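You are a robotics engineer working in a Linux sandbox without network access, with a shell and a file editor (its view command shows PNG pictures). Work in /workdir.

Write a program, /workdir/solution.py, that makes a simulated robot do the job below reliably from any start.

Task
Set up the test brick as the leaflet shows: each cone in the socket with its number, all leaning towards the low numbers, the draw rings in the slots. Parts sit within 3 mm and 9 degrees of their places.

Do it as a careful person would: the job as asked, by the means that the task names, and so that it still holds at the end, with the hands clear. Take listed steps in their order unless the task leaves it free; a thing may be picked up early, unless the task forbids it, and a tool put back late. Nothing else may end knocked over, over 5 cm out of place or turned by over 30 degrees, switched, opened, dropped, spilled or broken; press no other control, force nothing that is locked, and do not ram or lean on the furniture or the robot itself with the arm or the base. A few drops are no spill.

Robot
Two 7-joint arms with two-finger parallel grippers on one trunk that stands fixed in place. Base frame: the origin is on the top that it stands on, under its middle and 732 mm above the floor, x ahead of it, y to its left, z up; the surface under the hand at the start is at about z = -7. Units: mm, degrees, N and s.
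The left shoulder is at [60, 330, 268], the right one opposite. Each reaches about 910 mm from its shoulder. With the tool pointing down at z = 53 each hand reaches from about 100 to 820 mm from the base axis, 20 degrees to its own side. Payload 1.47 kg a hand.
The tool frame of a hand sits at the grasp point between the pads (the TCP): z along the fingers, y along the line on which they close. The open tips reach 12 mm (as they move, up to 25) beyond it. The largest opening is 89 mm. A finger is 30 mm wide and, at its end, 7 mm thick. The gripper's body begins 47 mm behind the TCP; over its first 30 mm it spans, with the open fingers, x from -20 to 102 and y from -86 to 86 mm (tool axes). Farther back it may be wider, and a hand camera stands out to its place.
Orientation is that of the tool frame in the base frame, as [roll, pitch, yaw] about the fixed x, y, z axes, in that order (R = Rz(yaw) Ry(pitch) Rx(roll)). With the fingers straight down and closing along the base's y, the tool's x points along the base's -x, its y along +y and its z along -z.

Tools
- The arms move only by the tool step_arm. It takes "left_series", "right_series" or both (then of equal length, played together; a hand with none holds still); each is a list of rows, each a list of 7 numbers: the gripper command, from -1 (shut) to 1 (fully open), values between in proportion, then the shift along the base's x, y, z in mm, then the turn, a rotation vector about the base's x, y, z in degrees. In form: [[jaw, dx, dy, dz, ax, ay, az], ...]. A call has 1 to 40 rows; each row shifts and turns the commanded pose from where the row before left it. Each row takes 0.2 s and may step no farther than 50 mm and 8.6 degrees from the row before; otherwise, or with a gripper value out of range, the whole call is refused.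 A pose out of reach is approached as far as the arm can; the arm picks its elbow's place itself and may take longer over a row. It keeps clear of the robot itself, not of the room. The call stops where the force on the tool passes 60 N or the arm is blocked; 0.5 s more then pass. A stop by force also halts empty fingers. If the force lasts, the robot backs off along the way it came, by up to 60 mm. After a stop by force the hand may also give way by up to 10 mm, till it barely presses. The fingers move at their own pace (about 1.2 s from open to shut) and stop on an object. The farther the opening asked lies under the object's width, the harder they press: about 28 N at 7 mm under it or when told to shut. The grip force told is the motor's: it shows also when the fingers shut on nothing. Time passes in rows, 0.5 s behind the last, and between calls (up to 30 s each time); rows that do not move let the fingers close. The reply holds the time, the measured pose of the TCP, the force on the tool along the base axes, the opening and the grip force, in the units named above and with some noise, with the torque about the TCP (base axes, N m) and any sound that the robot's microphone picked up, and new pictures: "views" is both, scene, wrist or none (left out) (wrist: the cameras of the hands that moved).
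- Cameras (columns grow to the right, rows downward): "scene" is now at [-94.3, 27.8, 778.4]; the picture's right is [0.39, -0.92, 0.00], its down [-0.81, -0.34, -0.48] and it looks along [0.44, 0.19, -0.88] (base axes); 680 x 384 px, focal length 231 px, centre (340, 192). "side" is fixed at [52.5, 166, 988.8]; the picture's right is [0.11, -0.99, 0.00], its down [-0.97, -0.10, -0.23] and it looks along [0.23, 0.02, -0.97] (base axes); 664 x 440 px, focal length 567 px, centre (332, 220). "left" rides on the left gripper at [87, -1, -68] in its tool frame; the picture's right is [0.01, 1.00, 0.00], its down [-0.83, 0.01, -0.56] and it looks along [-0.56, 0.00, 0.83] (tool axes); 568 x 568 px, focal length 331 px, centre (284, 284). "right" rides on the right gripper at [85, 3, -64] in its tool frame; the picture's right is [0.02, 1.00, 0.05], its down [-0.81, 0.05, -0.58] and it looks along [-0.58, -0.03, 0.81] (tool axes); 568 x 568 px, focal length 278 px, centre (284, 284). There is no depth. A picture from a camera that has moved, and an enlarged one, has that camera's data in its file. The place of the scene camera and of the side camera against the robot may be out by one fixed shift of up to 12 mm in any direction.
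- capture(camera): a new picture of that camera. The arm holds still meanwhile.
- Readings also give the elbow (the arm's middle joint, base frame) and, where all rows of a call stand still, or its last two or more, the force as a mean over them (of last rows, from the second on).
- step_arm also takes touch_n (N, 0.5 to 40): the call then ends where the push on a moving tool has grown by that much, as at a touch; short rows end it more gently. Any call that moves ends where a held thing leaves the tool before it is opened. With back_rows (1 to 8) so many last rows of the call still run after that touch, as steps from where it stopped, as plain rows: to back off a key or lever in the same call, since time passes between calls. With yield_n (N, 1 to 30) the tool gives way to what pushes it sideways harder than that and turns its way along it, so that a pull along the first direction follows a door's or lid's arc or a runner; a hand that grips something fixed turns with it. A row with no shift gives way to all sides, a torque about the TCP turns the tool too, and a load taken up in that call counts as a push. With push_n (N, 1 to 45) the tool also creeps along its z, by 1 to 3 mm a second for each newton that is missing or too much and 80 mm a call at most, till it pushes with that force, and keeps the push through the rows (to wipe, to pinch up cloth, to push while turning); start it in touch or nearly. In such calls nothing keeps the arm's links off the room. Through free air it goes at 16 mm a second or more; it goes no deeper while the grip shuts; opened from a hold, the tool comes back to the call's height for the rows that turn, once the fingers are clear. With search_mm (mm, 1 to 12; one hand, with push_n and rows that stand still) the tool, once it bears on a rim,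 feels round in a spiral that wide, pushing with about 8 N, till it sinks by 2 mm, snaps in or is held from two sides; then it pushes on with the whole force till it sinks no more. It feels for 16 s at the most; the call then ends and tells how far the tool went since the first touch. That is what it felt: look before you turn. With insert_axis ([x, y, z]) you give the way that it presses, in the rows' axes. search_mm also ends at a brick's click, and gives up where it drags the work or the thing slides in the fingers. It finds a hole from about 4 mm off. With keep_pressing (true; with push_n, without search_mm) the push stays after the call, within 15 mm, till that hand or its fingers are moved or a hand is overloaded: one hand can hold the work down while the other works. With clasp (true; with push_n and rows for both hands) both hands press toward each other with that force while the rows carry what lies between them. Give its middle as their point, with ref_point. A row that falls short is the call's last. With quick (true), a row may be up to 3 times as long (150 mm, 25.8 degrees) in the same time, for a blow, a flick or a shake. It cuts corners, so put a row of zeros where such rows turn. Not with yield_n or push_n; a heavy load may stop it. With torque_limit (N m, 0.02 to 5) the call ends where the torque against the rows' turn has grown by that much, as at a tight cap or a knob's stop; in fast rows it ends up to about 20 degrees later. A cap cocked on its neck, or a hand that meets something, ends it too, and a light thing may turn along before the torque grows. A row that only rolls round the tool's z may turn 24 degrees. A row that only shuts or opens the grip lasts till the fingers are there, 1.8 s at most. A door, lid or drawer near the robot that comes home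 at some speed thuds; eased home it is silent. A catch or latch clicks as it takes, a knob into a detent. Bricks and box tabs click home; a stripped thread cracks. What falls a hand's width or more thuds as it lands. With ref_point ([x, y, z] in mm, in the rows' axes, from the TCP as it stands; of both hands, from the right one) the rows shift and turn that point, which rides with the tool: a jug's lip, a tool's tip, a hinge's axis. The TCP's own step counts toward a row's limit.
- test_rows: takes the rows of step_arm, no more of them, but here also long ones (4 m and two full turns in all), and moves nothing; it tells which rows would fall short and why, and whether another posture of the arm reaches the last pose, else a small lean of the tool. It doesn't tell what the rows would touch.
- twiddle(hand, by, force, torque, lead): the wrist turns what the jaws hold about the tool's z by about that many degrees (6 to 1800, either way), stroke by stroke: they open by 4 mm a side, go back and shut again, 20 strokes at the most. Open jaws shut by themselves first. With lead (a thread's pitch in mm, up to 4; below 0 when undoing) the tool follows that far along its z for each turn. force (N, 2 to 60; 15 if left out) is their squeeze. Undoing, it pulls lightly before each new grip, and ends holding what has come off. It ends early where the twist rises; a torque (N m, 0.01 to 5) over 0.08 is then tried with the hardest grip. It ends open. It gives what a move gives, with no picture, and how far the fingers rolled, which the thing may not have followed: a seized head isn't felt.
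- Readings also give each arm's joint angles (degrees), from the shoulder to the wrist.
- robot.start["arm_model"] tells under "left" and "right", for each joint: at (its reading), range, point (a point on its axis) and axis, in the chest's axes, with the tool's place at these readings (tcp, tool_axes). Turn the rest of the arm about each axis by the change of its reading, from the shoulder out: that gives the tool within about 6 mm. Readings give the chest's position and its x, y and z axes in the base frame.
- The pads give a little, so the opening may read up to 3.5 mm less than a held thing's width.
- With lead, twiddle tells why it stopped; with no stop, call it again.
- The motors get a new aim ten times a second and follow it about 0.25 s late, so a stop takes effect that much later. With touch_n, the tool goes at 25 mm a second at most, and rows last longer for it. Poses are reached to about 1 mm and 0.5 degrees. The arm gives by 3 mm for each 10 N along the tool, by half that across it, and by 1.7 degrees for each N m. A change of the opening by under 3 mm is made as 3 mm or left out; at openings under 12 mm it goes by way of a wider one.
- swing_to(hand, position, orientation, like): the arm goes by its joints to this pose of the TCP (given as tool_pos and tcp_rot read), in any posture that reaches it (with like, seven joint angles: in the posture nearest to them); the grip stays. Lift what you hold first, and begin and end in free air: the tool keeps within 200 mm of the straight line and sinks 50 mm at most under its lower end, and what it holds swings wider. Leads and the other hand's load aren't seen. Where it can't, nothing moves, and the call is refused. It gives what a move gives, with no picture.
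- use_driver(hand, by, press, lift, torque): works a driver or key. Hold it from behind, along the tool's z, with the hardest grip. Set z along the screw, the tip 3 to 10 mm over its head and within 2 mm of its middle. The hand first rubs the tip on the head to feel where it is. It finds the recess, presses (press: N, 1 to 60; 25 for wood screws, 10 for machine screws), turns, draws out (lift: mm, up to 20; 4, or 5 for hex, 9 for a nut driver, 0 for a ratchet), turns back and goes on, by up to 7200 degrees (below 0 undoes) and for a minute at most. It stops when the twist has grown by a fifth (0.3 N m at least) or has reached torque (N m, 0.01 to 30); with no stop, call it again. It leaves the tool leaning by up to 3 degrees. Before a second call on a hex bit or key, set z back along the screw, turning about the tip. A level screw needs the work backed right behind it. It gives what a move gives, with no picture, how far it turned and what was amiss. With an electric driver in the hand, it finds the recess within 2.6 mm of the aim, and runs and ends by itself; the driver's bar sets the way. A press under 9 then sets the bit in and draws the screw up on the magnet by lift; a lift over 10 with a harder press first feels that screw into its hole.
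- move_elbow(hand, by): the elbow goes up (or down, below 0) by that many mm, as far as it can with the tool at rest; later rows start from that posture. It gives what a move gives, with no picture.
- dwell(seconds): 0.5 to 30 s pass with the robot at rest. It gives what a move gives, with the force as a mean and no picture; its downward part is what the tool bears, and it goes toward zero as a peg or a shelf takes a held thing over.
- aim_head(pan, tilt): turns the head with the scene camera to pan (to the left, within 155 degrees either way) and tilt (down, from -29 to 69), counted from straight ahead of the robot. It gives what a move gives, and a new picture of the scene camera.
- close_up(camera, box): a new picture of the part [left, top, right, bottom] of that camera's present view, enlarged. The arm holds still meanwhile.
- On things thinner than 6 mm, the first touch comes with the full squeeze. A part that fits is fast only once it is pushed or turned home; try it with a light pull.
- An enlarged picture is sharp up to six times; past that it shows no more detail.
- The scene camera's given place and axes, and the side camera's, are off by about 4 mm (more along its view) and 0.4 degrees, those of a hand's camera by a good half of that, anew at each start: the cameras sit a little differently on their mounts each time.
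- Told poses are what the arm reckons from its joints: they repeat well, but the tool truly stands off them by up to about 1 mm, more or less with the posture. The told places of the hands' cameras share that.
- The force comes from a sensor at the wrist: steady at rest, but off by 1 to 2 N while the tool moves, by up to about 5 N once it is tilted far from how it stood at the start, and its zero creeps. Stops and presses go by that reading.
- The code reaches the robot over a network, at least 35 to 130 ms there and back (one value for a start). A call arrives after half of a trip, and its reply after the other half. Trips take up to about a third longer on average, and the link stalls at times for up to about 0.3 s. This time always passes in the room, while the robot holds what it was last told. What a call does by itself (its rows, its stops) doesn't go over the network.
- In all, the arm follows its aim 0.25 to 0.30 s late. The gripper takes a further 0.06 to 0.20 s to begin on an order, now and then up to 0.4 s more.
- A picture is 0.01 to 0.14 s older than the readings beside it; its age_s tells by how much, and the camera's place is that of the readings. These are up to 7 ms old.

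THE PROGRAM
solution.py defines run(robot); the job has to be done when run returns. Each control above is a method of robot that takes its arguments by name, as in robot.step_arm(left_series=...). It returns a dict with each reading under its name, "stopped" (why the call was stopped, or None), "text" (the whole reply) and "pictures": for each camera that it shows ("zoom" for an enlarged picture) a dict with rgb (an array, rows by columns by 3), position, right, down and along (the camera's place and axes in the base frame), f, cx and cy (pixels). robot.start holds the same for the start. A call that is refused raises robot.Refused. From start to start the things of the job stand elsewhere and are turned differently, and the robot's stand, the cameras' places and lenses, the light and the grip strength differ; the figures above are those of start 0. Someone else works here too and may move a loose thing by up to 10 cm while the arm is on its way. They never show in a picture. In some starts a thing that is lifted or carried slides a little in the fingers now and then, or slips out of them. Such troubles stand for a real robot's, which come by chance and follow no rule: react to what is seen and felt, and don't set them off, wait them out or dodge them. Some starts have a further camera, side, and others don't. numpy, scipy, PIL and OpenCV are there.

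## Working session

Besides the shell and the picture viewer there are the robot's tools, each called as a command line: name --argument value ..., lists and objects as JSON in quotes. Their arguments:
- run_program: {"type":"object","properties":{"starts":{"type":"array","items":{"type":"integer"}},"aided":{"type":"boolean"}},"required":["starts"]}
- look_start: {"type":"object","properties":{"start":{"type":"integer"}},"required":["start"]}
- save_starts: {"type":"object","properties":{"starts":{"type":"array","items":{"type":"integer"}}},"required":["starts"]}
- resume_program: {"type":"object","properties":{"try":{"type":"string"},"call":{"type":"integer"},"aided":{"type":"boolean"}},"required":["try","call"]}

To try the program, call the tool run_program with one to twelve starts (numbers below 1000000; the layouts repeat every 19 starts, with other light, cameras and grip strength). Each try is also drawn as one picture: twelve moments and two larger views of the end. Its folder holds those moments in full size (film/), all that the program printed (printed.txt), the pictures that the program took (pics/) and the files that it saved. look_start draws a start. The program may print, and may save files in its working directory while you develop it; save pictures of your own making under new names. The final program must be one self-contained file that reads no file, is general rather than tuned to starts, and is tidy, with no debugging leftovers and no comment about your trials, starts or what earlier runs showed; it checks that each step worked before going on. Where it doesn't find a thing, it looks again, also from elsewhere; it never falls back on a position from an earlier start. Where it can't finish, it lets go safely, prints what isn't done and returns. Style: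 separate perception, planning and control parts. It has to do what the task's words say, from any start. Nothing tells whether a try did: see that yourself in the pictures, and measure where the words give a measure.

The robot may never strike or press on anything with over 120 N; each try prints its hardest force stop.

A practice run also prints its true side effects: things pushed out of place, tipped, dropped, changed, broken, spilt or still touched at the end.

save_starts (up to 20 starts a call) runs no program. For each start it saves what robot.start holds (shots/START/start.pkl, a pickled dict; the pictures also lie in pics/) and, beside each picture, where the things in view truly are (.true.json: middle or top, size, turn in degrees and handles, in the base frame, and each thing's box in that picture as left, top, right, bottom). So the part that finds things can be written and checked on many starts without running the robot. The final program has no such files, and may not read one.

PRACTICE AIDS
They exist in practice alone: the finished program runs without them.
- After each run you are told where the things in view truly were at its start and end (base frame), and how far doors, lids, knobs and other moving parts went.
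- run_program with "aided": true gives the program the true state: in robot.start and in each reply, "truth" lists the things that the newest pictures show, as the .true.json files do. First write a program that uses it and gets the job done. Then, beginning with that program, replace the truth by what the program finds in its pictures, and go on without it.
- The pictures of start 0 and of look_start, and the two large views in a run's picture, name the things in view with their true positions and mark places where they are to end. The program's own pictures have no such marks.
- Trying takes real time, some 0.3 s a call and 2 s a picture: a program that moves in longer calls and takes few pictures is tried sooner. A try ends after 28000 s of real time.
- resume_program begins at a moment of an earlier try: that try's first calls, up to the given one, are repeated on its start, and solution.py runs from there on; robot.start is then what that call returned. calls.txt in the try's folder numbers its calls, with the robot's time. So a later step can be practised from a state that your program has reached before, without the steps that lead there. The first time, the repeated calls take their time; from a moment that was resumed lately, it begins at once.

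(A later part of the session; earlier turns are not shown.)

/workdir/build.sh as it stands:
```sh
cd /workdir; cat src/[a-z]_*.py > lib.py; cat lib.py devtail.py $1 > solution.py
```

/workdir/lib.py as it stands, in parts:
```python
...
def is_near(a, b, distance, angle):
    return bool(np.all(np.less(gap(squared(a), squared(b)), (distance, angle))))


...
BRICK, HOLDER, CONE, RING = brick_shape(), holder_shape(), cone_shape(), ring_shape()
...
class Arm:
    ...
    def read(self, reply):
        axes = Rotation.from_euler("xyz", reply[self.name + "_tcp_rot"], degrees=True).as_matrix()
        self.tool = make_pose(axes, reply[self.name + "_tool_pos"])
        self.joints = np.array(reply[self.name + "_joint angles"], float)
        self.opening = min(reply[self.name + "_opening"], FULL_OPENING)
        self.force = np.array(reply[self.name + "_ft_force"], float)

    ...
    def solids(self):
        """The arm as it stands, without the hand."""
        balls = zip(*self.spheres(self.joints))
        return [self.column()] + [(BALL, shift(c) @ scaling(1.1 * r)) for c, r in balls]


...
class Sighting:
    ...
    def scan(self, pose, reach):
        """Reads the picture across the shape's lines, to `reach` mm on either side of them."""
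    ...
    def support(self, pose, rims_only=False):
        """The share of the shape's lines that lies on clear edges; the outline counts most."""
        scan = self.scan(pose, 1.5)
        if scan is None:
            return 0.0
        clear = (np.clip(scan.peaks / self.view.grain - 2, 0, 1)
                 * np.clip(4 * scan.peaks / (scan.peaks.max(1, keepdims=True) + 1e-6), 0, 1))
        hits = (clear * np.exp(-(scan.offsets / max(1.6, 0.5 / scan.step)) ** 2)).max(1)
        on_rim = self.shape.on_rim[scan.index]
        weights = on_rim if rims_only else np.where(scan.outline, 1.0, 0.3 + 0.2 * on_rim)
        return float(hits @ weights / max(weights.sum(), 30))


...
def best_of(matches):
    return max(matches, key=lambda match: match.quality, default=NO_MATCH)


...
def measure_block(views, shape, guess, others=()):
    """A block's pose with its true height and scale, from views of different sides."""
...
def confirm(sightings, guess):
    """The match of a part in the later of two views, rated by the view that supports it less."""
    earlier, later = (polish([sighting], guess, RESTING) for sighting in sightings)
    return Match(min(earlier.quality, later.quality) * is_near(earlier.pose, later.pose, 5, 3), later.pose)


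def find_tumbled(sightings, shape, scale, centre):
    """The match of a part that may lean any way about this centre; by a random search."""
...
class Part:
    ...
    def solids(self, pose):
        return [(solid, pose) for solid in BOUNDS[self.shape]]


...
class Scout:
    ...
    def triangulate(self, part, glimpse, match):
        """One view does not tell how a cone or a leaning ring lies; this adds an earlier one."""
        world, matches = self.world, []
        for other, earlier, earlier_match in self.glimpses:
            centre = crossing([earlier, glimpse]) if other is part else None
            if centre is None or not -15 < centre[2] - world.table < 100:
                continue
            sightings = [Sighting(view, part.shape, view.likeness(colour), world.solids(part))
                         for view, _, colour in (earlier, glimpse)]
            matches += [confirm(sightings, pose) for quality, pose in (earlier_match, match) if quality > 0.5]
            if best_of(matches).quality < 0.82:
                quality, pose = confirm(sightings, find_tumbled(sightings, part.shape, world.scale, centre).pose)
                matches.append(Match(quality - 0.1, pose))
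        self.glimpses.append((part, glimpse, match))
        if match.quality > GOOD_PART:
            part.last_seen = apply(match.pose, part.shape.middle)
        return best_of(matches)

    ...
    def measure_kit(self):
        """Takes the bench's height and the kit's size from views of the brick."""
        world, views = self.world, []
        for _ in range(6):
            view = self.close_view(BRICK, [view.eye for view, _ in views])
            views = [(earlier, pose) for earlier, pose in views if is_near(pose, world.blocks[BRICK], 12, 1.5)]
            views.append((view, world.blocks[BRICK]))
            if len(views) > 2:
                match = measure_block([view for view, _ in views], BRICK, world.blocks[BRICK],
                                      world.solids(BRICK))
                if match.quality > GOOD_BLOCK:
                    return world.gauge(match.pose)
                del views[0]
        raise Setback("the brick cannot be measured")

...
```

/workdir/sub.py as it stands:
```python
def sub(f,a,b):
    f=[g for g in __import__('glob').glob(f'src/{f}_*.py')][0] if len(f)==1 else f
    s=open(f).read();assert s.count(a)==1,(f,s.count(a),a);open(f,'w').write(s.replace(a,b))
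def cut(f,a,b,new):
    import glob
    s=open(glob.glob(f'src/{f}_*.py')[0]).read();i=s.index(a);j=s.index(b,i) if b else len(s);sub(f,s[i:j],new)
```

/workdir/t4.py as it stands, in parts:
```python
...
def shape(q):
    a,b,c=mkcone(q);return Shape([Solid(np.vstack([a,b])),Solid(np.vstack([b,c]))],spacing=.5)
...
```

```bash
cd /workdir && cat src/g_control.py; cat extra_drop.py; cat extra_moved.py; cat devtail.py
```

```text
# ======================================================================================
# Control
# ======================================================================================

class Setback(Exception):
    """A step did not work out."""


class Slip(Exception):
    """A part fell out of the fingers."""


class Body:
    """Moves the arms and takes pictures; keeps the arms' state up to date."""

    def __init__(self, robot):
        self.robot = robot
        self.arms = [Arm(name, robot.start) for name in HANDS]
        self.jaw = {arm: 1.0 for arm in self.arms}
        self.pictures = dict(robot.start["pictures"])

    def other(self, arm):
        return self.arms[arm is self.arms[0]]

    def call(self, control, **arguments):
        try:
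            reply = getattr(self.robot, control)(**arguments)
        except self.robot.Refused as refusal:
            raise Setback(f"{control} was refused: {refusal}") from None
        for arm in self.arms:
            if arm.name + "_tool_pos" in reply:
                arm.read(reply)
        self.pictures.update(reply.get("pictures") or {})
        for arm in self.arms:
            if arm.part is not None and arm.opening < SHUT:
                part, arm.part = arm.part, None
                part.last_seen = apply(arm.tool @ arm.hold, part.shape.middle) * [1, 1, 0]
                raise Slip(f"{part.name} slipped out of the fingers")
        return reply

    def rows(self, arm, path, step, spin):
        rows = []
        for start, end in zip([arm.tool, *path], path):
            distance, angle = gap(start, end)
            count = int(max(distance / step, angle / spin)) + 1
            change = np.concatenate(difference(start, end)) / count
            rows += [[self.jaw[arm], *change.tolist()]] * count
        return rows

    def reaches(self, arm, path):
        """Whether the robot itself expects to follow this path."""
        stride = len(path) // 38 + 1
        rows = self.rows(arm, path[::-stride][::-1], 1000, 180)
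        reply = self.call("test_rows", **{arm.name + "_series": rows})
        return not any("fall short" in key for key in reply)

    def follow(self, arm, path, step=48.0, **options):
        """Moves the tool through the poses. Returns why it was stopped, or None."""
        rows = self.rows(arm, path, step, 8.4)
        for first in range(0, len(rows), 40):
            series = {arm.name + "_series": rows[first:first + 40]}
            stopped = self.call("step_arm", **series, **options)["stopped"]
            if stopped:
                return stopped
        return None

    def move(self, arm, path, **options):
        stopped = self.follow(arm, path, **options)
        if stopped:
            raise Setback(stopped)

    def settle(self, arm, tool, within=0.3):
        """Brings the measured pose on to the wanted one."""
        for _ in range(4):
            distance, angle = gap(arm.tool, tool)
            if distance < within and angle < 1.5 * within:
                return
            self.move(arm, [tool], step=15)

    def swing(self, arm, postures):
        """Takes the arm through these joint angles, all of which leave the tool where it is."""
        position = arm.tool[:3, 3].tolist()
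        angles = Rotation.from_matrix(arm.tool[:3, :3]).as_euler("xyz", degrees=True).tolist()
        for joints in postures:
            reply = self.call("swing_to", hand=arm.name, position=position, orientation=angles,
                              like=joints.tolist())
            if reply["stopped"]:
                raise Setback(reply["stopped"])

    def grip(self, arm, opening):
        self.jaw[arm] = float(np.clip(2 * opening / FULL_OPENING - 1, -1, 1))
        self.follow(arm, [arm.tool])

    def cover(self, camera):
        """The robot's own solids, which may hide things from that camera."""
        solids = [(solid, np.eye(4)) for solid in MAST]
        for arm in self.arms:
            hand = gripper_solids(arm.tool, arm.opening)
            solids += hand[:-1] + [arm.column()] if arm.name == camera else hand + arm.solids()
        return solids

    def view(self, camera, picture):
        """A picture just taken, with the camera's place corrected as far as that is known."""
        offset = np.zeros(3)
        for arm in self.arms:
            if arm.name == camera and arm.correction is not None:
                offset = arm.tool[:3, :3] @ arm.correction
        return View(picture, offset, self.cover(camera))

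    def look(self, camera):
        return self.view(camera, self.call("capture", camera=camera)["pictures"][camera])

    def zoom(self, camera, points, margin):
        """An enlarged view of the points, with a margin in mm."""
        lens = View(self.pictures[camera])
        for arm in self.arms:
            if arm.name == camera:
                lens.pose = arm.tool @ arm.camera
        pixels = np.clip(lens.project(points), 0, lens.size)
        extent = np.ptp(pixels, axis=0) + 2 * margin / lens.mm_per_pixel(np.mean(points, 0))
        half = lens.size / 2 * np.clip((extent / lens.size).max(), 1 / 6, 1)
        middle = np.clip((pixels.min(0) + pixels.max(0)) / 2, half, lens.size - half)
        box = np.round([*middle - half, *middle + half]).astype(int).tolist()
        return self.view(camera, self.call("close_up", camera=camera, box=box)["pictures"]["zoom"])


class Pilot:
    """Takes the hands from place to place, one at a time, along planned routes."""

    def __init__(self, body, world):
        self.body, self.world = body, world
        self.arms = sorted(body.arms, key=lambda arm: length(arm.shoulder - world.area()[:3, 3]))
        self.parked = set()
        self.dead_ends = collections.Counter()

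    def planner(self, arm):
        return Planner(self.world, arm, self.body.other(arm))

    def prospect(self, arm, *without):
        """A planner for the time when the other arm has made room."""
        other = self.body.other(arm)
        return Planner(self.world, arm, other, without, alone=other not in self.parked)

    def above(self, arm, tool):
        return self.planner(arm).raised(present_hand(arm), tool)

    def straighten(self, arm):
        """Brings up an elbow that has sagged, if the hand is above the kit."""
        if gap(arm.tool, self.above(arm, arm.tool))[0] < 15:
            with contextlib.suppress(Setback):
                self.body.swing(arm, self.planner(arm).straightening(present_hand(arm)))

    def drive(self, arm, goals, tries=64, spare=12.0):
        """Takes the hand to the first of the goals with a clear way; tells whether there was one."""
        self.straighten(arm)
        planner, hand = self.planner(arm), present_hand(arm)
        for goal in goals:
            for route in itertools.islice(planner.routes(hand, goal, tries, spare), 3):
                if self.body.reaches(arm, route.path):
                    self.body.move(arm, route.path)
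                    self.body.settle(arm, goal, within=4)
                    return True
        return False

    def make_room(self, arm, spots):
        places = self.planner(arm).parking_places(present_hand(arm), spots)
        with contextlib.suppress(Setback):
            self.drive(arm, places, tries=5)

    def park(self, arm):
        if arm not in self.parked:
            self.make_room(arm, self.world.spots())
            self.parked.add(arm)

    def employ(self, arm):
        self.park(self.body.other(arm))
        self.parked.discard(arm)

    def travel(self, arm, goal):
        """Takes the hand to a goal; a wide swing halts above it, to let the elbow come up."""
        self.employ(arm)
        wide = abs(arm.stance(goal)[0] - arm.stance(arm.tool)[0]) > 50
        for halt in [self.above(arm, goal), goal] if wide else [goal]:
            if not self.drive(arm, [halt]):
                self.make_room(self.body.other(arm), [end[:3, 3] * [1, 1, 0] for end in (arm.tool, goal)])
                if not self.drive(arm, [halt], spare=0.0):
                    self.dead_ends[arm] += 1
                    raise Setback(f"the {arm.name} arm has no clear way")
        self.straighten(arm)

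    def rise(self, arm):
        """Lifts the hand straight up, clear of the kit."""
        above = self.above(arm, arm.tool)
        if gap(arm.tool, above)[0] > 3:
            self.body.move(arm, [above], step=25)

    def visit(self, target, distance, unlike=()):
        """Brings a hand camera to where it sees the target; returns that camera's name."""
        for arm in self.arms:
            hand = present_hand(arm)
            if next(self.prospect(arm).viewpoints(hand, target, distance, unlike), None) is None:
                continue
            self.employ(arm)
            places = self.planner(arm).viewpoints(hand, target, distance, unlike)
            with contextlib.suppress(Setback):
                if self.drive(arm, itertools.islice(places, 12), tries=16):
                    return arm.name
        raise Setback("no hand can get a view of the place")
# development only: a part is let fall on its way, to practise the recovery
_put=Handler.put;_done=set();_rng=None
def _put2(h,arm,goal):
    global _rng
    w=h.world;p=arm.part;_rng=_rng or np.random.default_rng(int(abs(w.table*1e4)))
    if p not in _done:
        _done.add(p)
        if len(_done) in (7,) or len(_done) in(1+int(abs(w.table*1e4))%5,1+int(abs(w.table*1e4)+2)%5):
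            T=h.pilot.above(arm,goal@inverse(arm.hold));a,b=arm.stance(h.pilot.above(arm,arm.tool)),arm.stance(T);u=_rng.uniform(.1,1.05);s=a+(b-a)*u
            h.pilot.travel(arm,arm.pose(s));print('DROP',p.name,round(u,2));h.body.grip(arm,arm.opening+25);h.body.grip(arm,0)
    return _put(h,arm,goal)
Handler.put=_put2
# development only: the program's belief is put off, as if someone had moved the thing
_plan=Job.plan;_done=set();_rng=None
def _off(w,thing):
    global _rng
    _rng=_rng or np.random.default_rng(int(abs(w.table*1e4)))
    pose=w.blocks[thing] if thing in w.blocks else thing.pose
    oth=w.solids(thing,*[p for p in w.parts if p.carrier is thing])+[a.column() for a in w.arms]+[(m,np.eye(4)) for m in MAST]
    for _ in range(300):
        d=_rng.choice([8,15,30,50,70,100]);x=[*(circle(d,1,_rng.uniform(0,360))[0]),0,0,_rng.uniform(-25,25)*min(1,d/40)];P=nudged(pose,x)
        if Bodies(oth).gaps(Bodies(thing.placed(P) if thing in w.blocks else thing.solids(P)),np.eye(4)).min()>22: break
    else: return
    print('OFF',getattr(thing,'name',None) or _N[thing],d,round(x[5]))
    w.move_block(thing,P) if thing in w.blocks else w.place(thing,P)
def _p2(j,p):
    w=j.world
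    if p not in _done:
        _done.add(p);k=len(_done)
        if k in(1,4): _off(w,HOLDER)
        if k in(2,7): _off(w,BRICK)
        if k in(6,8): _off(w,p)
    return _plan(j,p)
Job.plan=_p2

# ---------------- development only
import pickle as _pk, time as _tm, traceback as _tb, sys as _sys
np.set_printoptions(precision=1,suppress=True,linewidth=200)
class _Rec:
    def __init__(s,robot):
        s._r=robot;s.start=robot.start;s.Refused=robot.Refused;s.log=[];s.n=0;s.truth=robot.start.get('truth');s._keep('start',{},robot.start)
    def _keep(s,name,k,r):
        r=dict(r);r['pictures']={c:{a:b for a,b in p.items() if a!='rgb'} for c,p in (r.get('pictures') or {}).items()};s.log.append((name,k,r))
    def __getattr__(s,name):
        def f(**k):
            try: r=getattr(s._r,name)(**k)
            except s.Refused as e: s.log.append((name,k,{'refused':str(e)}));_say('REFUSED',name,e);raise
            s.n+=1;s._keep(name,k,r)
            if r.get('pictures') and r.get('truth'): s.truth=r['truth']
            if r.get('stopped') and 'as was asked' not in r['stopped']: _say('STOP',r['stopped'])
            for l in r['text'].split('\n'):
                if 'sound' in l or 'short' in l or 'heard' in l: _say('  !',l[:200])
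            return r
        return f
_R=None;_out=[]
def _say(*a):
    _out.append(f'[{_R.n if _R else 0}] '+' '.join(f'{x:.2f}' if isinstance(x,float) else str(x) for x in a))
    if _ECHO: _print(_out[-1])
_ECHO=False;_print=print
_P=[]
def print(*a): _say('>>',*a);_P.append(f'[{_R.n}] '+' '.join(map(str,a))[:110])
def _vs(shape,pose):
    if pose is None: return 'None'
    c=apply(pose,shape.middle);o=f'{c} yaw {heading(pose[:3,0]):.1f} tilt {angle_between(pose[:3,2],Z):.1f}'
    T=[t for t in (_R.truth or []) if t['name']=={BRICK:'test brick',HOLDER:'cone holder',CONE:'firing cone',RING:'draw ring'}[shape]]
    if T:
        t=min(T,key=lambda t:length(c-t['centre']));e=wrap(heading(pose[:3,0])-t['yaw'])
        o+=f" ERR {c-t['centre']} {(wrap(2*e)/2 if shape is RING else e):.1f} t{t['tilt']}"
    return o
_N={BRICK:'brick',HOLDER:'holder',CONE:'cone',RING:'ring'}
def _spy(owner,name,show):
    f=owner[name] if isinstance(owner,dict) else getattr(owner,name)
    def g(*a,**k):
        r=f(*a,**k);show(_sys._getframe(1).f_code.co_name,r,*a,**k);return r
    owner.__setitem__(name,g) if isinstance(owner,dict) else setattr(owner,name,g)
_G=globals()
def _m(n): return lambda c,r,v,sh,*a,**k: c!='<genexpr>' and _say(' ',c,n,_N[sh],float(r.quality),_vs(sh,r.pose))
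for _n in ('fit_block','fit_part','find_part','measure_block','find_tumbled','find_held'): _spy(_G,_n,_m(_n))
_spy(_G,'find_blocks',lambda c,r,v,sh,*a:_say('  find_blocks',_N[sh],[round(m.quality,2) for m in r],_vs(sh,best_of(r).pose)))
_spy(_G,'find_cone_in_hole',lambda c,r,*a:_say('  hole',r[0].quality,np.round(r[1]*100),_vs(CONE,r[0].pose)))
_spy(_G,'find_blobs',lambda c,r,*a,**k:_say('  blobs',[b[0].astype(int).tolist() for b in r[:6]]))
_spy(_G,'calibrate',lambda c,r,*a:_say('calibrate',r))
_spy(World,'gauge',lambda c,r,w,b:_say('gauge',float(w.table),f'{w.scale:.4f}',[(t['size'],t['foot_top_z']) for t in _R.truth or [] if t['name']=='test brick']))
_spy(Job,'plan',lambda c,r,j,p,*a,**k:_say('CHOOSE',p.name,'- 99') if r is None else _say('CHOOSE',p.name,r.arm.name,float(r.cost),float(r.grip.cost),float(r.grip.width),r.arm.stance(r.grip.tool),r.arm.stance(r.goal@inverse(p.pose)@r.grip.tool)))
_spy(Body,'grip',lambda c,r,b,a,o:_say('  grip',float(o),float(a.opening),a.force))
_spy(Body,'settle',lambda c,r,b,a,t,within=.3:within<1 and _say('  settle',np.array(difference(t,a.tool)).ravel()))
_spy(Body,'follow',lambda c,r,b,a,p,**k:c!='move' and ('touch_n' in k or 'push_n' in k) and _say('  TOUCH',bool(r),np.array(difference(p[-1],a.tool)).ravel(),a.force,'push_n' in k and (r or [x for x in _R.log[-1][2]['text'].split('\n') if not x.startswith(('left','right','chest','head','t:'))]) or ''))
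_run=run
def run(robot):
    global _R
    _R=_Rec(robot);t=_tm.process_time()
    try: _run(_R)
    except Exception: _say(_tb.format_exc());raise
    finally:
        if not _ECHO: _pk.dump(_R.log,open('log.pkl','wb'));open('trace.txt','w').write('\n'.join(_out)+'\n');_print(*(_P if len(_P)<22 else _P[:19]+[f'({len(_P)})']+_P[-1:]),sep='\n');_print('cpu',round(_tm.process_time()-t))
def _held(c,r,j,arm,*a,**k):
    p=arm.tool@arm.hold;_say('  hold',np.array(difference(squared(_H.get(arm.part,arm.hold)),squared(arm.hold))).ravel(),float(arm.opening));_H[arm.part]=arm.hold
_H={}
_spy(Handler,'see_hold',_held)
_spy(Handler,'take',lambda c,r,j,p,t:_H.__setitem__(p,t.arm.hold))
def _seat(c,r,w,p):
    if p.carrier is BRICK: _say('  SEAT',p.name,r,np.array(min((length(apply(g,p.shape.middle)-p.middle()),gap(squared(g),squared(p.pose))[1]) for g in sorted(w.goals(p),key=lambda g:sum(gap(squared(g),squared(p.pose))))[:1])) if w.goals(p) else '')
_spy(World,'is_set',_seat)
def _lf(c,r,w,p,doubt):
    for T in [t for t in _R.truth or [] if t['name']=='leaflet']:
        T=upright([*T['centre'][:2],T['foot_top_z'][0]],T['yaw'])@scaling(T['size'][0]/410);_say('LEAFLET',doubt,np.abs(apply(inverse(T)@w.leaflet,SHEET)-SHEET).max(0))
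_spy(World,'place_leaflet',_lf)
_spy(_G,'fit_leaflet',lambda c,r,S,*a:len(S)>1 and _say('  leaflet fit',float(r.quality)))
```

```bash
cd /workdir && export OMP_NUM_THREADS=1 && cp -r src src_v6 && python3 - <<'E'
from sub import *
sub('c','''        """The share of the shape's lines that lies on clear edges; the outline counts most."""''','''        """The share of the shape's lines that lies on clear edges; a part's outline counts most."""''')
sub('c','''        on_rim = self.shape.on_rim[scan.index]
        weights = on_rim if rims_only else np.where(scan.outline, 1.0, 0.3 + 0.2 * on_rim)
''','''        on_rim, telling = self.shape.on_rim[scan.index], scan.outline | (self.likeness is None)
        weights = on_rim if rims_only else np.where(telling, 1.0, 0.3 + 0.2 * on_rim)
''')
sub('h','''            matches += [confirm(sightings, pose) for quality, pose in (earlier_match, match) if quality > 0.5]
            if best_of(matches).quality < 0.82:
                quality, pose = confirm(sightings, find_tumbled(sightings, part.shape, world.scale, centre).pose)
''','''            matches += [confirm(sightings, m.pose) for m in (earlier_match, match) if m.quality > 0.5]
            if best_of(matches).quality < 0.82:
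                tumbled = find_tumbled(sightings, part.shape, world.scale, centre)
                quality, pose = confirm(sightings, tumbled.pose)
''')
sub('h','''            views = [(earlier, pose) for earlier, pose in views if is_near(pose, world.blocks[BRICK], 12, 1.5)]
            views.append((view, world.blocks[BRICK]))
            if len(views) > 2:
                match = measure_block([view for view, _ in views], BRICK, world.blocks[BRICK],
                                      world.solids(BRICK))
''','''            brick = world.blocks[BRICK]
            views = [(earlier, pose) for earlier, pose in views if is_near(pose, brick, 12, 1.5)]
            views.append((view, brick))
            if len(views) > 2:
                match = measure_block([view for view, _ in views], BRICK, brick, world.solids(BRICK))
''')
E
sh build.sh extra_moved.py; awk 'length>108{print FILENAME": "FNR": "length}' lib.py; python3 -c "import ast;ast.parse(open('solution.py').read())"
```

```text
lib.py: 1504: 109
lib.py: 1955: 110
```

run_program --starts '[222,223,224,225]' --aided true

```text
start 222: the program ran to its end; ended at 481 s after 360 calls; force stops 0; side effects: none; picture: runs/031_start222/film.png
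truly, at the start (base frame, mm): firing cone middle [248.0, 46.0, 44.0], turned -97.0 degrees; firing cone middle [392.0, 60.0, 44.0], turned -60.0 degrees; firing cone middle [280.0, -6.0, 44.0], turned -144.0 degrees; firing cone middle [367.0, 6.0, 44.0], turned 152.0 degrees; firing cone middle [321.0, 54.0, 44.0], turned 26.0 degrees; draw ring middle [913.0, -162.0, 26.0], turned 74.0 degrees; draw ring middle [541.0, 66.0, 26.0], turned -160.0 degrees; draw ring middle [812.0, -157.0, 26.0], turned -118.0 degrees; leaflet middle [685.0, 204.0, 136.0], turned -15.0 degrees; cone holder middle [323.0, 28.0, 7.0], turned 6.0 degrees; test brick middle [611.0, -128.0, 14.0], turned 37.0 degrees
truly, at the end (base frame, mm): firing cone middle [528.0, -159.0, 58.0], turned 38.0 degrees; firing cone middle [562.0, -133.0, 58.0], turned 37.0 degrees; firing cone middle [596.0, -108.0, 58.0], turned 37.0 degrees; firing cone middle [629.0, -83.0, 58.0], turned 37.0 degrees; firing cone middle [663.0, -57.0, 58.0], turned 37.0 degrees; draw ring middle [688.0, -112.0, 49.0], turned -143.0 degrees; draw ring middle [577.0, -197.0, 49.0], turned -143.0 degrees; draw ring middle [633.0, -154.0, 49.0], turned -143.0 degrees
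[41] OFF holder 50 -2
[45] cone 8 is not where it was
[77] OFF brick 50 -19
[94] cone 9 has shifted in the fingers, or its place was moved
[132] OFF holder 70 23
[136] cone 11 is not where it was
[198] OFF ring 3 70 10
[202] ring 3 is not where it was
[242] OFF brick 8 -2
[262] the place for ring 1 is not where it was
[280] OFF ring 2 8 -4
[284] ring 2 is not where it was
[335] ring 2 has shifted in the fingers, or its place was moved
[340] ring 2 has shifted in the fingers, or its place was moved
[360] All cones and rings sit in the brick.
cpu 61

start 223: the program ran to its end; ended at 386 s after 335 calls; force stops 0; side effects: none; picture: runs/031_start223/film.png
truly, at the start (base frame, mm): firing cone middle [384.0, 356.0, 36.0], turned -81.0 degrees; firing cone middle [362.0, 411.0, 36.0], turned -65.0 degrees; firing cone middle [413.0, 477.0, 36.0], turned 174.0 degrees; firing cone middle [430.0, 413.0, 36.0], turned -149.0 degrees; firing cone middle [474.0, 467.0, 36.0], turned 85.0 degrees; draw ring middle [52.0, 142.0, 19.0], turned 69.0 degrees; draw ring middle [88.0, -100.0, 19.0], turned 11.0 degrees; draw ring middle [174.0, 239.0, 19.0], turned -31.0 degrees; leaflet middle [458.0, -66.0, 119.0], turned -127.0 degrees; test brick middle [275.0, 116.0, 7.0], turned -162.0 degrees; cone holder middle [408.0, 427.0, 1.0], turned -129.0 degrees
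truly, at the end (base frame, mm): firing cone middle [361.0, 118.0, 49.0], turned -162.0 degrees; firing cone middle [323.0, 105.0, 49.0], turned -162.0 degrees; firing cone middle [285.0, 93.0, 49.0], turned -162.0 degrees; firing cone middle [246.0, 80.0, 49.0], turned -162.0 degrees; firing cone middle [207.0, 67.0, 49.0], turned -162.0 degrees; draw ring middle [329.0, 167.0, 40.0], turned 18.0 degrees; draw ring middle [201.0, 124.0, 40.0], turned 18.0 degrees; draw ring middle [265.0, 146.0, 40.0], turned 18.0 degrees
[41] OFF holder 70 -10
[45] cone 8 is not where it was
[77] OFF brick 50 4
[97] cone 9 has shifted in the fingers, or its place was moved
[140] OFF holder 30 14
[146] cone 11 is not where it was
[213] OFF ring 1 100 -9
[217] ring 1 is not where it was
[252] OFF brick 8 1
[285] OFF ring 2 8 -4
[295] ring 2 is not where it was
[335] All cones and rings sit in the brick.
cpu 56

start 224: the program ran to its end; ended at 414 s after 322 calls; force stops 0; side effects: none; picture: runs/031_start224/film.png
truly, at the start (base frame, mm): firing cone middle [118.0, -5.0, 37.0], turned -99.0 degrees; firing cone middle [203.0, -92.0, 37.0], turned -110.0 degrees; firing cone middle [181.0, -30.0, 37.0], turned -138.0 degrees; firing cone middle [123.0, -62.0, 37.0], turned 85.0 degrees; firing cone middle [246.0, -54.0, 37.0], turned -134.0 degrees; draw ring middle [307.0, -306.0, 20.0], turned 77.0 degrees; draw ring middle [466.0, -85.0, 20.0], turned -38.0 degrees; draw ring middle [688.0, -264.0, 20.0], turned -176.0 degrees; leaflet middle [637.0, 12.0, 116.0], turned -23.0 degrees; test brick middle [414.0, -185.0, 8.0], turned -36.0 degrees; cone holder middle [175.0, -52.0, 1.0], turned -21.0 degrees
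truly, at the end (base frame, mm): firing cone middle [367.0, -108.0, 50.0], turned -37.0 degrees; firing cone middle [399.0, -132.0, 50.0], turned -37.0 degrees; firing cone middle [432.0, -157.0, 50.0], turned -37.0 degrees; firing cone middle [465.0, -181.0, 50.0], turned -37.0 degrees; firing cone middle [497.0, -206.0, 50.0], turned -37.0 degrees; draw ring middle [399.0, -205.0, 41.0], turned -37.0 degrees; draw ring middle [453.0, -246.0, 41.0], turned -37.0 degrees; draw ring middle [345.0, -164.0, 41.0], turned 143.0 degrees
[46] OFF holder 30 15
[50] cone 8 is not where it was
[83] OFF brick 8 2
[135] OFF holder 70 -8
[141] cone 11 is not where it was
[177] cone 11 does not stand as it was put
[212] OFF ring 3 30 2
[216] ring 3 is not where it was
[249] OFF brick 30 9
[266] ring 2 has shifted in the fingers, or its place was moved
[283] OFF ring 1 30 8
[287] ring 1 is not where it was
[322] All cones and rings sit in the brick.
cpu 54

start 225: the program ran to its end; ended at 388 s after 308 calls; force stops 0; side effects: none; picture: runs/031_start225/film.png
truly, at the start (base frame, mm): firing cone middle [575.0, 190.0, 37.0], turned -33.0 degrees; firing cone middle [517.0, 143.0, 37.0], turned 28.0 degrees; firing cone middle [629.0, 229.0, 37.0], turned 152.0 degrees; firing cone middle [508.0, 201.0, 37.0], turned -55.0 degrees; firing cone middle [573.0, 253.0, 37.0], turned -170.0 degrees; draw ring middle [107.0, 101.0, 20.0], turned -141.0 degrees; draw ring middle [282.0, -49.0, 20.0], turned 47.0 degrees; draw ring middle [155.0, -5.0, 20.0], turned -3.0 degrees; leaflet middle [502.0, -105.0, 120.0], turned -133.0 degrees; cone holder middle [558.0, 207.0, 2.0], turned -141.0 degrees; test brick middle [274.0, 135.0, 9.0],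 turned -133.0 degrees
truly, at the end (base frame, mm): firing cone middle [351.0, 175.0, 50.0], turned -132.0 degrees; firing cone middle [324.0, 146.0, 50.0], turned -132.0 degrees; firing cone middle [297.0, 116.0, 50.0], turned -133.0 degrees; firing cone middle [270.0, 87.0, 50.0], turned -133.0 degrees; firing cone middle [243.0, 57.0, 50.0], turned -133.0 degrees; draw ring middle [209.0, 104.0, 41.0], turned -133.0 degrees; draw ring middle [300.0, 202.0, 41.0], turned 48.0 degrees; draw ring middle [254.0, 153.0, 41.0], turned 47.0 degrees; leaflet middle [502.0, -105.0, 120.0], turned -133.0 degrees; brush jar middle [100.0, -520.0, 61.0], turned 106.0 degrees
[46] OFF holder 8 -4
[50] cone 8 is not where it was
[82] OFF brick 8 4
[135] OFF holder 50 1
[139] cone 11 is not where it was
[200] OFF ring 3 50 -7
[204] ring 3 is not where it was
[241] OFF brick 70 3
[259] ring 1 has shifted in the fingers, or its place was moved
[276] OFF ring 2 8 -4
[308] All cones and rings sit in the brick.
cpu 54
```

```bash
cd /workdir && cat f.sh && . ./f.sh; f 031_start222 318 352 | cut -c1-220; echo; f 031_start224 165 184 | cut -c1-220
```

```text
f () 
{ 
    awk -F'[][]' -v a=$2 -v b=$3 '$2>=a&&$2<=b' runs/$1/trace.txt | sed 's/  */ /g' | cut -c1-${4:-125}
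}
[318] align fit_block holder 0.92 [322.4 28.6 7.6] yaw 5.9 tilt 0.0 ERR [-0.6 0.6 0.6] -0.1 t0
[318] fit_free_part fit_part ring 0.96 [324.8 8.3 44.7] yaw 66.0 tilt 0.0 ERR [-0.2 0.3 -0.3] 1.0 t0
[319] CHOOSE ring 2 right 3.22 0.30 15.20 [ 51.9 425.9 67. 2.9 -11.6 14.1] [ 19.2 660.4 71.5 3.8 -11.4 18.5]
[320] grip 35.20 34.70 [ 0.3 0. -0.1]
[323] fit_free_part fit_part ring 0.97 [324. 8.5 44.7] yaw 65.8 tilt 0.0 ERR [-1. 0.5 -0.3] 0.8 t0
[325] fit_free_part fit_part ring 0.96 [324.2 8.4 44.6] yaw 65.9 tilt 0.0 ERR [-0.8 0.4 -0.4] 0.9 t0
[329] settle [-1.2 -0.4 -0.1 0.1 -0.2 0.1]
[330] grip 0.00 15.20 [-0.2 0.3 -0.6]
[334] track_block fit_block brick 0.79 [ 611.2 -127.2 15.6] yaw 37.6 tilt 0.0 ERR [-0.8 0.8 1.6] 0.6 t0
[335] see_hold fit_part ring 0.64 [ 687. -110.3 176. ] yaw 37.7 tilt 0.6 ERR [ 6. 4.7 20. ] 0.7 t0
[335] see_hold find_held ring 0.95 [ 679.4 -115.2 156.6] yaw 38.0 tilt 13.7 ERR [-1.6 -0.2 0.6] 1.0 t0
[335] hold [-18.3 -1.9 15.7 1.2 -13.4 0.1] 15.20
[335] >> ring 2 has shifted in the fingers, or its place was moved
[339] track_block fit_block brick 0.94 [ 611.1 -127.7 15.6] yaw 37.6 tilt 0.0 ERR [-0.9 0.3 1.6] 0.6 t0
[340] see_hold fit_part ring 0.85 [ 687.3 -110. 176.5] yaw 37.5 tilt 0.3 ERR [-1.7 -0. 0.5] 0.5 t13
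[340] see_hold find_held ring 0.93 [ 688.4 -109.3 176.8] yaw 37.7 tilt 12.7 ERR [-0.6 0.7 0.8] 0.7 t13
[340] hold [ 6.9 1. 3. -1. 12.6 -0.1] 15.20
[340] >> ring 2 has shifted in the fingers, or its place was moved
[344] track_block fit_block brick 0.81 [ 611.3 -127.4 15.6] yaw 37.6 tilt 0.0 ERR [-0.7 0.6 1.6] 0.6 t0
[345] see_hold fit_part ring 0.96 [ 686.4 -111.9 177.6] yaw 37.9 tilt 0.3 ERR [-0.6 1.1 0.6] 0.9 t1
[345] hold [-0.1 -0.6 0.2 0.2 0.3 -0.3] 15.20
[348] align fit_block brick 0.94 [ 611.7 -127.4 15.2] yaw 37.7 tilt 0.0 ERR [-0.3 0.6 1.2] 0.7 t0
[348] see_hold fit_part ring 0.96 [ 686.7 -110.6 77.2] yaw 37.6 tilt 0.4 ERR [-0.3 0.4 0.2] 0.6 t0
[348] hold [-0. 0.1 -0.1 -0.1 0.1 -0. ] 15.20
[350] TOUCH True [ 0.5 0.5 7.1 -0. 0.3 -0.1] [ 0. -0.1 0.2] 
[351] grip 26.70 26.90 [ 0.2 -0.1 -0.3]

[166] track_block fit_block brick 0.87 [ 415.5 -184.7 7.8] yaw -36.3 tilt 0.0 ERR [ 0.5 -0.7 -0.2] -0.3 t0
[167] see_hold fit_part cone 0.96 [ 460.9 -184.9 177.9] yaw -35.9 tilt 0.9 ERR [-1.1 -1.9 -2.1] 1.1 t0
[167] hold [ 1.4 -0.4 0.1 -0.1 1.1 -0.3] 11.20
[170] align fit_block brick 0.91 [ 414.9 -184.6 7.8] yaw -36.4 tilt 0.0 ERR [-0.1 -0.6 -0.2] -0.4 t0
[170] see_hold fit_part cone 0.96 [ 461.5 -187.6 78.7] yaw -36.4 tilt 0.3 ERR [-0.5 -1.6 -1.3] 1.6 t1
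[170] hold [ 0.2 -0.4 -0.7 0.1 -0.4 -0. ] 11.20
[172] TOUCH True [ 0.9 0.2 15.7 0. -0.1 -0. ] [ 0. -0.4 0.1] 
[173] TOUCH True [-0.4 0.2 15.3 0. 0. 0. ] [-0.2 -0.3 0.1] 
[174] TOUCH False [ 0.3 2.8 -8.9 0.1 -0.2 0.6] [-3. -1. 8.5] ['the right tool went since the first touch: [-0.8, 2.7, 0.0]']
[175] grip 22.70 23.20 [ 0.1 -0.5 -0.1]
[177] align fit_block brick 0.37 [ 414.9 -183.3 7.7] yaw -36.5 tilt 0.0 ERR [-2.1 -3.3 -0.3] 0.5 t0
[177] >> cone 11 does not stand as it was put
[181] track_block fit_block brick 0.88 [ 417.9 -180.5 7.8] yaw -36.9 tilt 0.0 ERR [ 0.9 -0.5 -0.2] 0.1 t0
[182] align fit_block brick 0.94 [ 417.5 -180.8 7. ] yaw -36.9 tilt 0.0 ERR [ 0.5 -0.8 -1. ] 0.1 t0
[182] fit_free_part fit_part cone 0.95 [ 463.7 -183.6 49.2] yaw -37.0 tilt 0.1 ERR [ 0.7 -0.6 -0.8] -0.0 t0
[182] SEAT cone 11 True [0.7 0.2]
[182] SEAT cone 11 True [0.7 0.2]
[182] CHOOSE cone 12 right 3.23 0.00 11.46 [ 54.7 338.5 57.2 6.9 2.4 19.4] [ 16.4 453.4 71.6 -6.7 2.9 156.7]
[183] grip 31.46 31.20 [-0.2 -0.4 0. ]
```

```bash
cd /workdir && sh build.sh extra_drop.py
```

```text
(no output)
```

run_program --starts '[226,227,228,229,230]' --aided true

```text
start 226: the program ran to its end; ended at 591 s after 448 calls; force stops 0; side effects: none; picture: runs/032_start226/film.png
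truly, at the start (base frame, mm): firing cone middle [72.0, -105.0, 45.0], turned -12.0 degrees; firing cone middle [116.0, -143.0, 45.0], turned 82.0 degrees; firing cone middle [203.0, -48.0, 45.0], turned 80.0 degrees; firing cone middle [136.0, -76.0, 45.0], turned -5.0 degrees; firing cone middle [194.0, -109.0, 45.0], turned -113.0 degrees; draw ring middle [589.0, -305.0, 28.0], turned 55.0 degrees; draw ring middle [536.0, -225.0, 28.0], turned 159.0 degrees; draw ring middle [611.0, -164.0, 28.0], turned -149.0 degrees; test brick middle [429.0, -46.0, 16.0], turned -15.0 degrees; leaflet middle [575.0, 148.0, 131.0], turned -30.0 degrees
truly, at the end (base frame, mm): firing cone middle [352.0, 1.0, 59.0], turned -15.0 degrees; firing cone middle [393.0, -10.0, 59.0], turned -17.0 degrees; firing cone middle [433.0, -21.0, 59.0], turned -15.0 degrees; firing cone middle [475.0, -32.0, 59.0], turned -15.0 degrees; firing cone middle [514.0, -42.0, 59.0], turned -15.0 degrees; draw ring middle [353.0, -59.0, 50.0], turned 165.0 degrees; draw ring middle [488.0, -96.0, 50.0], turned 165.0 degrees; draw ring middle [420.0, -77.0, 50.0], turned 165.0 degrees
[112] DROP cone 10 0.49
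[114] cone 10 slipped out of the fingers
[240] DROP cone 12 0.16
[242] cone 12 slipped out of the fingers
[266] the fingers did not close on cone 12
[369] DROP ring 2 0.82
[371] ring 2 slipped out of the fingers
[448] All cones and rings sit in the brick.
cpu 69

start 227: the program ran to its end; ended at 583 s after 457 calls; force stops 0; side effects: none; picture: runs/032_start227/film.png
truly, at the start (base frame, mm): firing cone middle [322.0, 403.0, 41.0], turned -96.0 degrees; firing cone middle [345.0, 344.0, 41.0], turned 16.0 degrees; firing cone middle [446.0, 452.0, 41.0], turned 144.0 degrees; firing cone middle [388.0, 467.0, 41.0], turned 33.0 degrees; firing cone middle [392.0, 401.0, 41.0], turned -15.0 degrees; draw ring middle [86.0, -175.0, 22.0], turned 82.0 degrees; draw ring middle [179.0, -14.0, 22.0], turned 158.0 degrees; draw ring middle [129.0, 186.0, 22.0], turned -114.0 degrees; leaflet middle [541.0, -12.0, 135.0], turned -134.0 degrees; cone holder middle [373.0, 417.0, 3.0], turned -134.0 degrees; test brick middle [333.0, 155.0, 10.0], turned -137.0 degrees
truly, at the end (base frame, mm): firing cone middle [417.0, 196.0, 55.0], turned -137.0 degrees; firing cone middle [385.0, 166.0, 55.0], turned -137.0 degrees; firing cone middle [353.0, 137.0, 55.0], turned -136.0 degrees; firing cone middle [321.0, 107.0, 55.0], turned -138.0 degrees; firing cone middle [290.0, 77.0, 55.0], turned -137.0 degrees; draw ring middle [257.0, 131.0, 45.0], turned 43.0 degrees; draw ring middle [311.0, 180.0, 45.0], turned -137.0 degrees; draw ring middle [363.0, 229.0, 45.0], turned 43.0 degrees; leaflet middle [541.0, -12.0, 135.0], turned -134.0 degrees
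[54] DROP cone 8 0.7
[56] cone 8 slipped out of the fingers
[163] DROP cone 10 0.68
[165] cone 10 slipped out of the fingers
[359] DROP ring 1 0.5
[361] ring 1 slipped out of the fingers
[457] All cones and rings sit in the brick.
cpu 72

start 228: the program ran to its end; ended at 831 s after 707 calls; force stops 0; side effects: none; picture: runs/032_start228/film.png
truly, at the start (base frame, mm): firing cone middle [342.0, 445.0, 38.0], turned 35.0 degrees; firing cone middle [401.0, 444.0, 38.0], turned 9.0 degrees; firing cone middle [322.0, 315.0, 38.0], turned 41.0 degrees; firing cone middle [294.0, 371.0, 38.0], turned -14.0 degrees; firing cone middle [359.0, 380.0, 38.0], turned -120.0 degrees; draw ring middle [411.0, 247.0, 21.0], turned -5.0 degrees; draw ring middle [192.0, -4.0, 21.0], turned 97.0 degrees; draw ring middle [353.0, 32.0, 21.0], turned -73.0 degrees; leaflet middle [564.0, 125.0, 122.0], turned -92.0 degrees; cone holder middle [338.0, 395.0, 2.0], turned -123.0 degrees; test brick middle [256.0, 150.0, 9.0], turned -100.0 degrees
truly, at the end (base frame, mm): firing cone middle [426.0, 362.0, 1.0], turned 156.0 degrees; firing cone middle [289.0, 188.0, 52.0], turned -100.0 degrees; firing cone middle [282.0, 147.0, 52.0], turned -100.0 degrees; firing cone middle [275.0, 106.0, 52.0], turned -100.0 degrees; firing cone middle [399.0, 330.0, -5.0], turned -144.0 degrees; draw ring middle [224.0, 155.0, 42.0], turned -100.0 degrees; draw ring middle [212.0, 87.0, 42.0], turned 80.0 degrees; draw ring middle [236.0, 224.0, 42.0], turned -100.0 degrees; brush jar middle [465.0, -392.0, 59.0], turned 134.0 degrees; leaflet middle [564.0, 125.0, 122.0], turned -92.0 degrees
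[54] DROP cone 8 0.12
[56] cone 8 slipped out of the fingers
[65] there is no way to take cone 8
[106] DROP cone 10 0.16
[108] cone 10 slipped out of the fingers
[302] cone 12 is not where it was
[320] cone 12 is not where it was
[329] cone 12 is not where it was
[344] there is no way to take cone 12
[425] DROP ring 1 0.56
[427] ring 1 slipped out of the fingers
[502] there is no way to take cone 8
[646] cone 12 cannot be found
[661] there is no way to take cone 8
[703] there is no way to take cone 12
[707] Not done: cone 8, cone 12.
cpu 174

start 229: the program ran to its end; ended at 895 s after 610 calls; force stops 0; side effects: none; picture: runs/032_start229/film.png
truly, at the start (base frame, mm): firing cone middle [233.0, -84.0, 42.0], turned -94.0 degrees; firing cone middle [215.0, -18.0, 42.0], turned -135.0 degrees; firing cone middle [198.0, -138.0, 42.0], turned -66.0 degrees; firing cone middle [251.0, -149.0, 42.0], turned -141.0 degrees; firing cone middle [176.0, -55.0, 42.0], turned -166.0 degrees; draw ring middle [318.0, -262.0, 25.0], turned 178.0 degrees; draw ring middle [602.0, -474.0, 25.0], turned 73.0 degrees; draw ring middle [444.0, -347.0, 25.0], turned 44.0 degrees; test brick middle [470.0, -156.0, 14.0], turned -47.0 degrees; leaflet middle [635.0, -24.0, 136.0], turned -41.0 degrees; cone holder middle [211.0, -90.0, 7.0], turned -74.0 degrees
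truly, at the end (base frame, mm): firing cone middle [439.0, -88.0, 55.0], turned -47.0 degrees; firing cone middle [466.0, -117.0, 55.0], turned -47.0 degrees; firing cone middle [493.0, -147.0, 55.0], turned -47.0 degrees; firing cone middle [520.0, -176.0, 55.0], turned -47.0 degrees; firing cone middle [547.0, -206.0, 55.0], turned -47.0 degrees; draw ring middle [498.0, -235.0, 46.0], turned 133.0 degrees; draw ring middle [453.0, -185.0, 46.0], turned 133.0 degrees; draw ring middle [407.0, -137.0, 46.0], turned 133.0 degrees
[57] DROP cone 8 0.7
[59] cone 8 slipped out of the fingers
[221] DROP cone 11 0.6
[223] cone 11 slipped out of the fingers
[381] DROP ring 2 1.03
[383] ring 2 slipped out of the fingers
[418] ring 2 does not stand as it was put
[465] ring 3 does not go in
[474] the place for ring 3 is not where it was
[496] ring 3 does not go in
[529] the place for ring 3 is not where it was
[550] ring 3 does not go in
[609] All cones and rings sit in the brick.
cpu 87

start 230: the program ran to its end; ended at 596 s after 462 calls; force stops 0; side effects: cone was dropped, not set down; picture: runs/032_start230/film.png
truly, at the start (base frame, mm): firing cone middle [547.0, 252.0, 44.0], turned 53.0 degrees; firing cone middle [674.0, 319.0, 44.0], turned -97.0 degrees; firing cone middle [623.0, 354.0, 44.0], turned 173.0 degrees; firing cone middle [545.0, 311.0, 44.0], turned -38.0 degrees; firing cone middle [607.0, 292.0, 44.0], turned 48.0 degrees; draw ring middle [83.0, 150.0, 27.0], turned -90.0 degrees; draw ring middle [203.0, 28.0, 27.0], turned 73.0 degrees; draw ring middle [459.0, 85.0, 27.0], turned -91.0 degrees; leaflet middle [555.0, -22.0, 128.0], turned -142.0 degrees; test brick middle [347.0, 128.0, 15.0], turned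 -90.0 degrees; cone holder middle [596.0, 310.0, 7.0], turned -152.0 degrees
truly, at the end (base frame, mm): firing cone middle [449.0, 208.0, 6.0], turned 39.0 degrees; firing cone middle [374.0, 172.0, 58.0], turned -89.0 degrees; firing cone middle [373.0, 129.0, 58.0], turned -90.0 degrees; firing cone middle [373.0, 87.0, 58.0], turned -90.0 degrees; firing cone middle [373.0, 46.0, 58.0], turned -89.0 degrees; draw ring middle [314.0, 58.0, 49.0], turned -90.0 degrees; draw ring middle [315.0, 198.0, 49.0], turned 90.0 degrees; draw ring middle [314.0, 128.0, 49.0], turned -89.0 degrees
[54] DROP cone 8 0.23
[56] cone 8 slipped out of the fingers
[65] there is no way to take cone 8
[109] DROP cone 10 0.14
[111] cone 10 slipped out of the fingers
[253] DROP ring 3 0.64
[255] ring 3 slipped out of the fingers
[373] there is no way to take cone 8
[458] there is no way to take cone 8
[462] Not done: cone 8.
cpu 91
```

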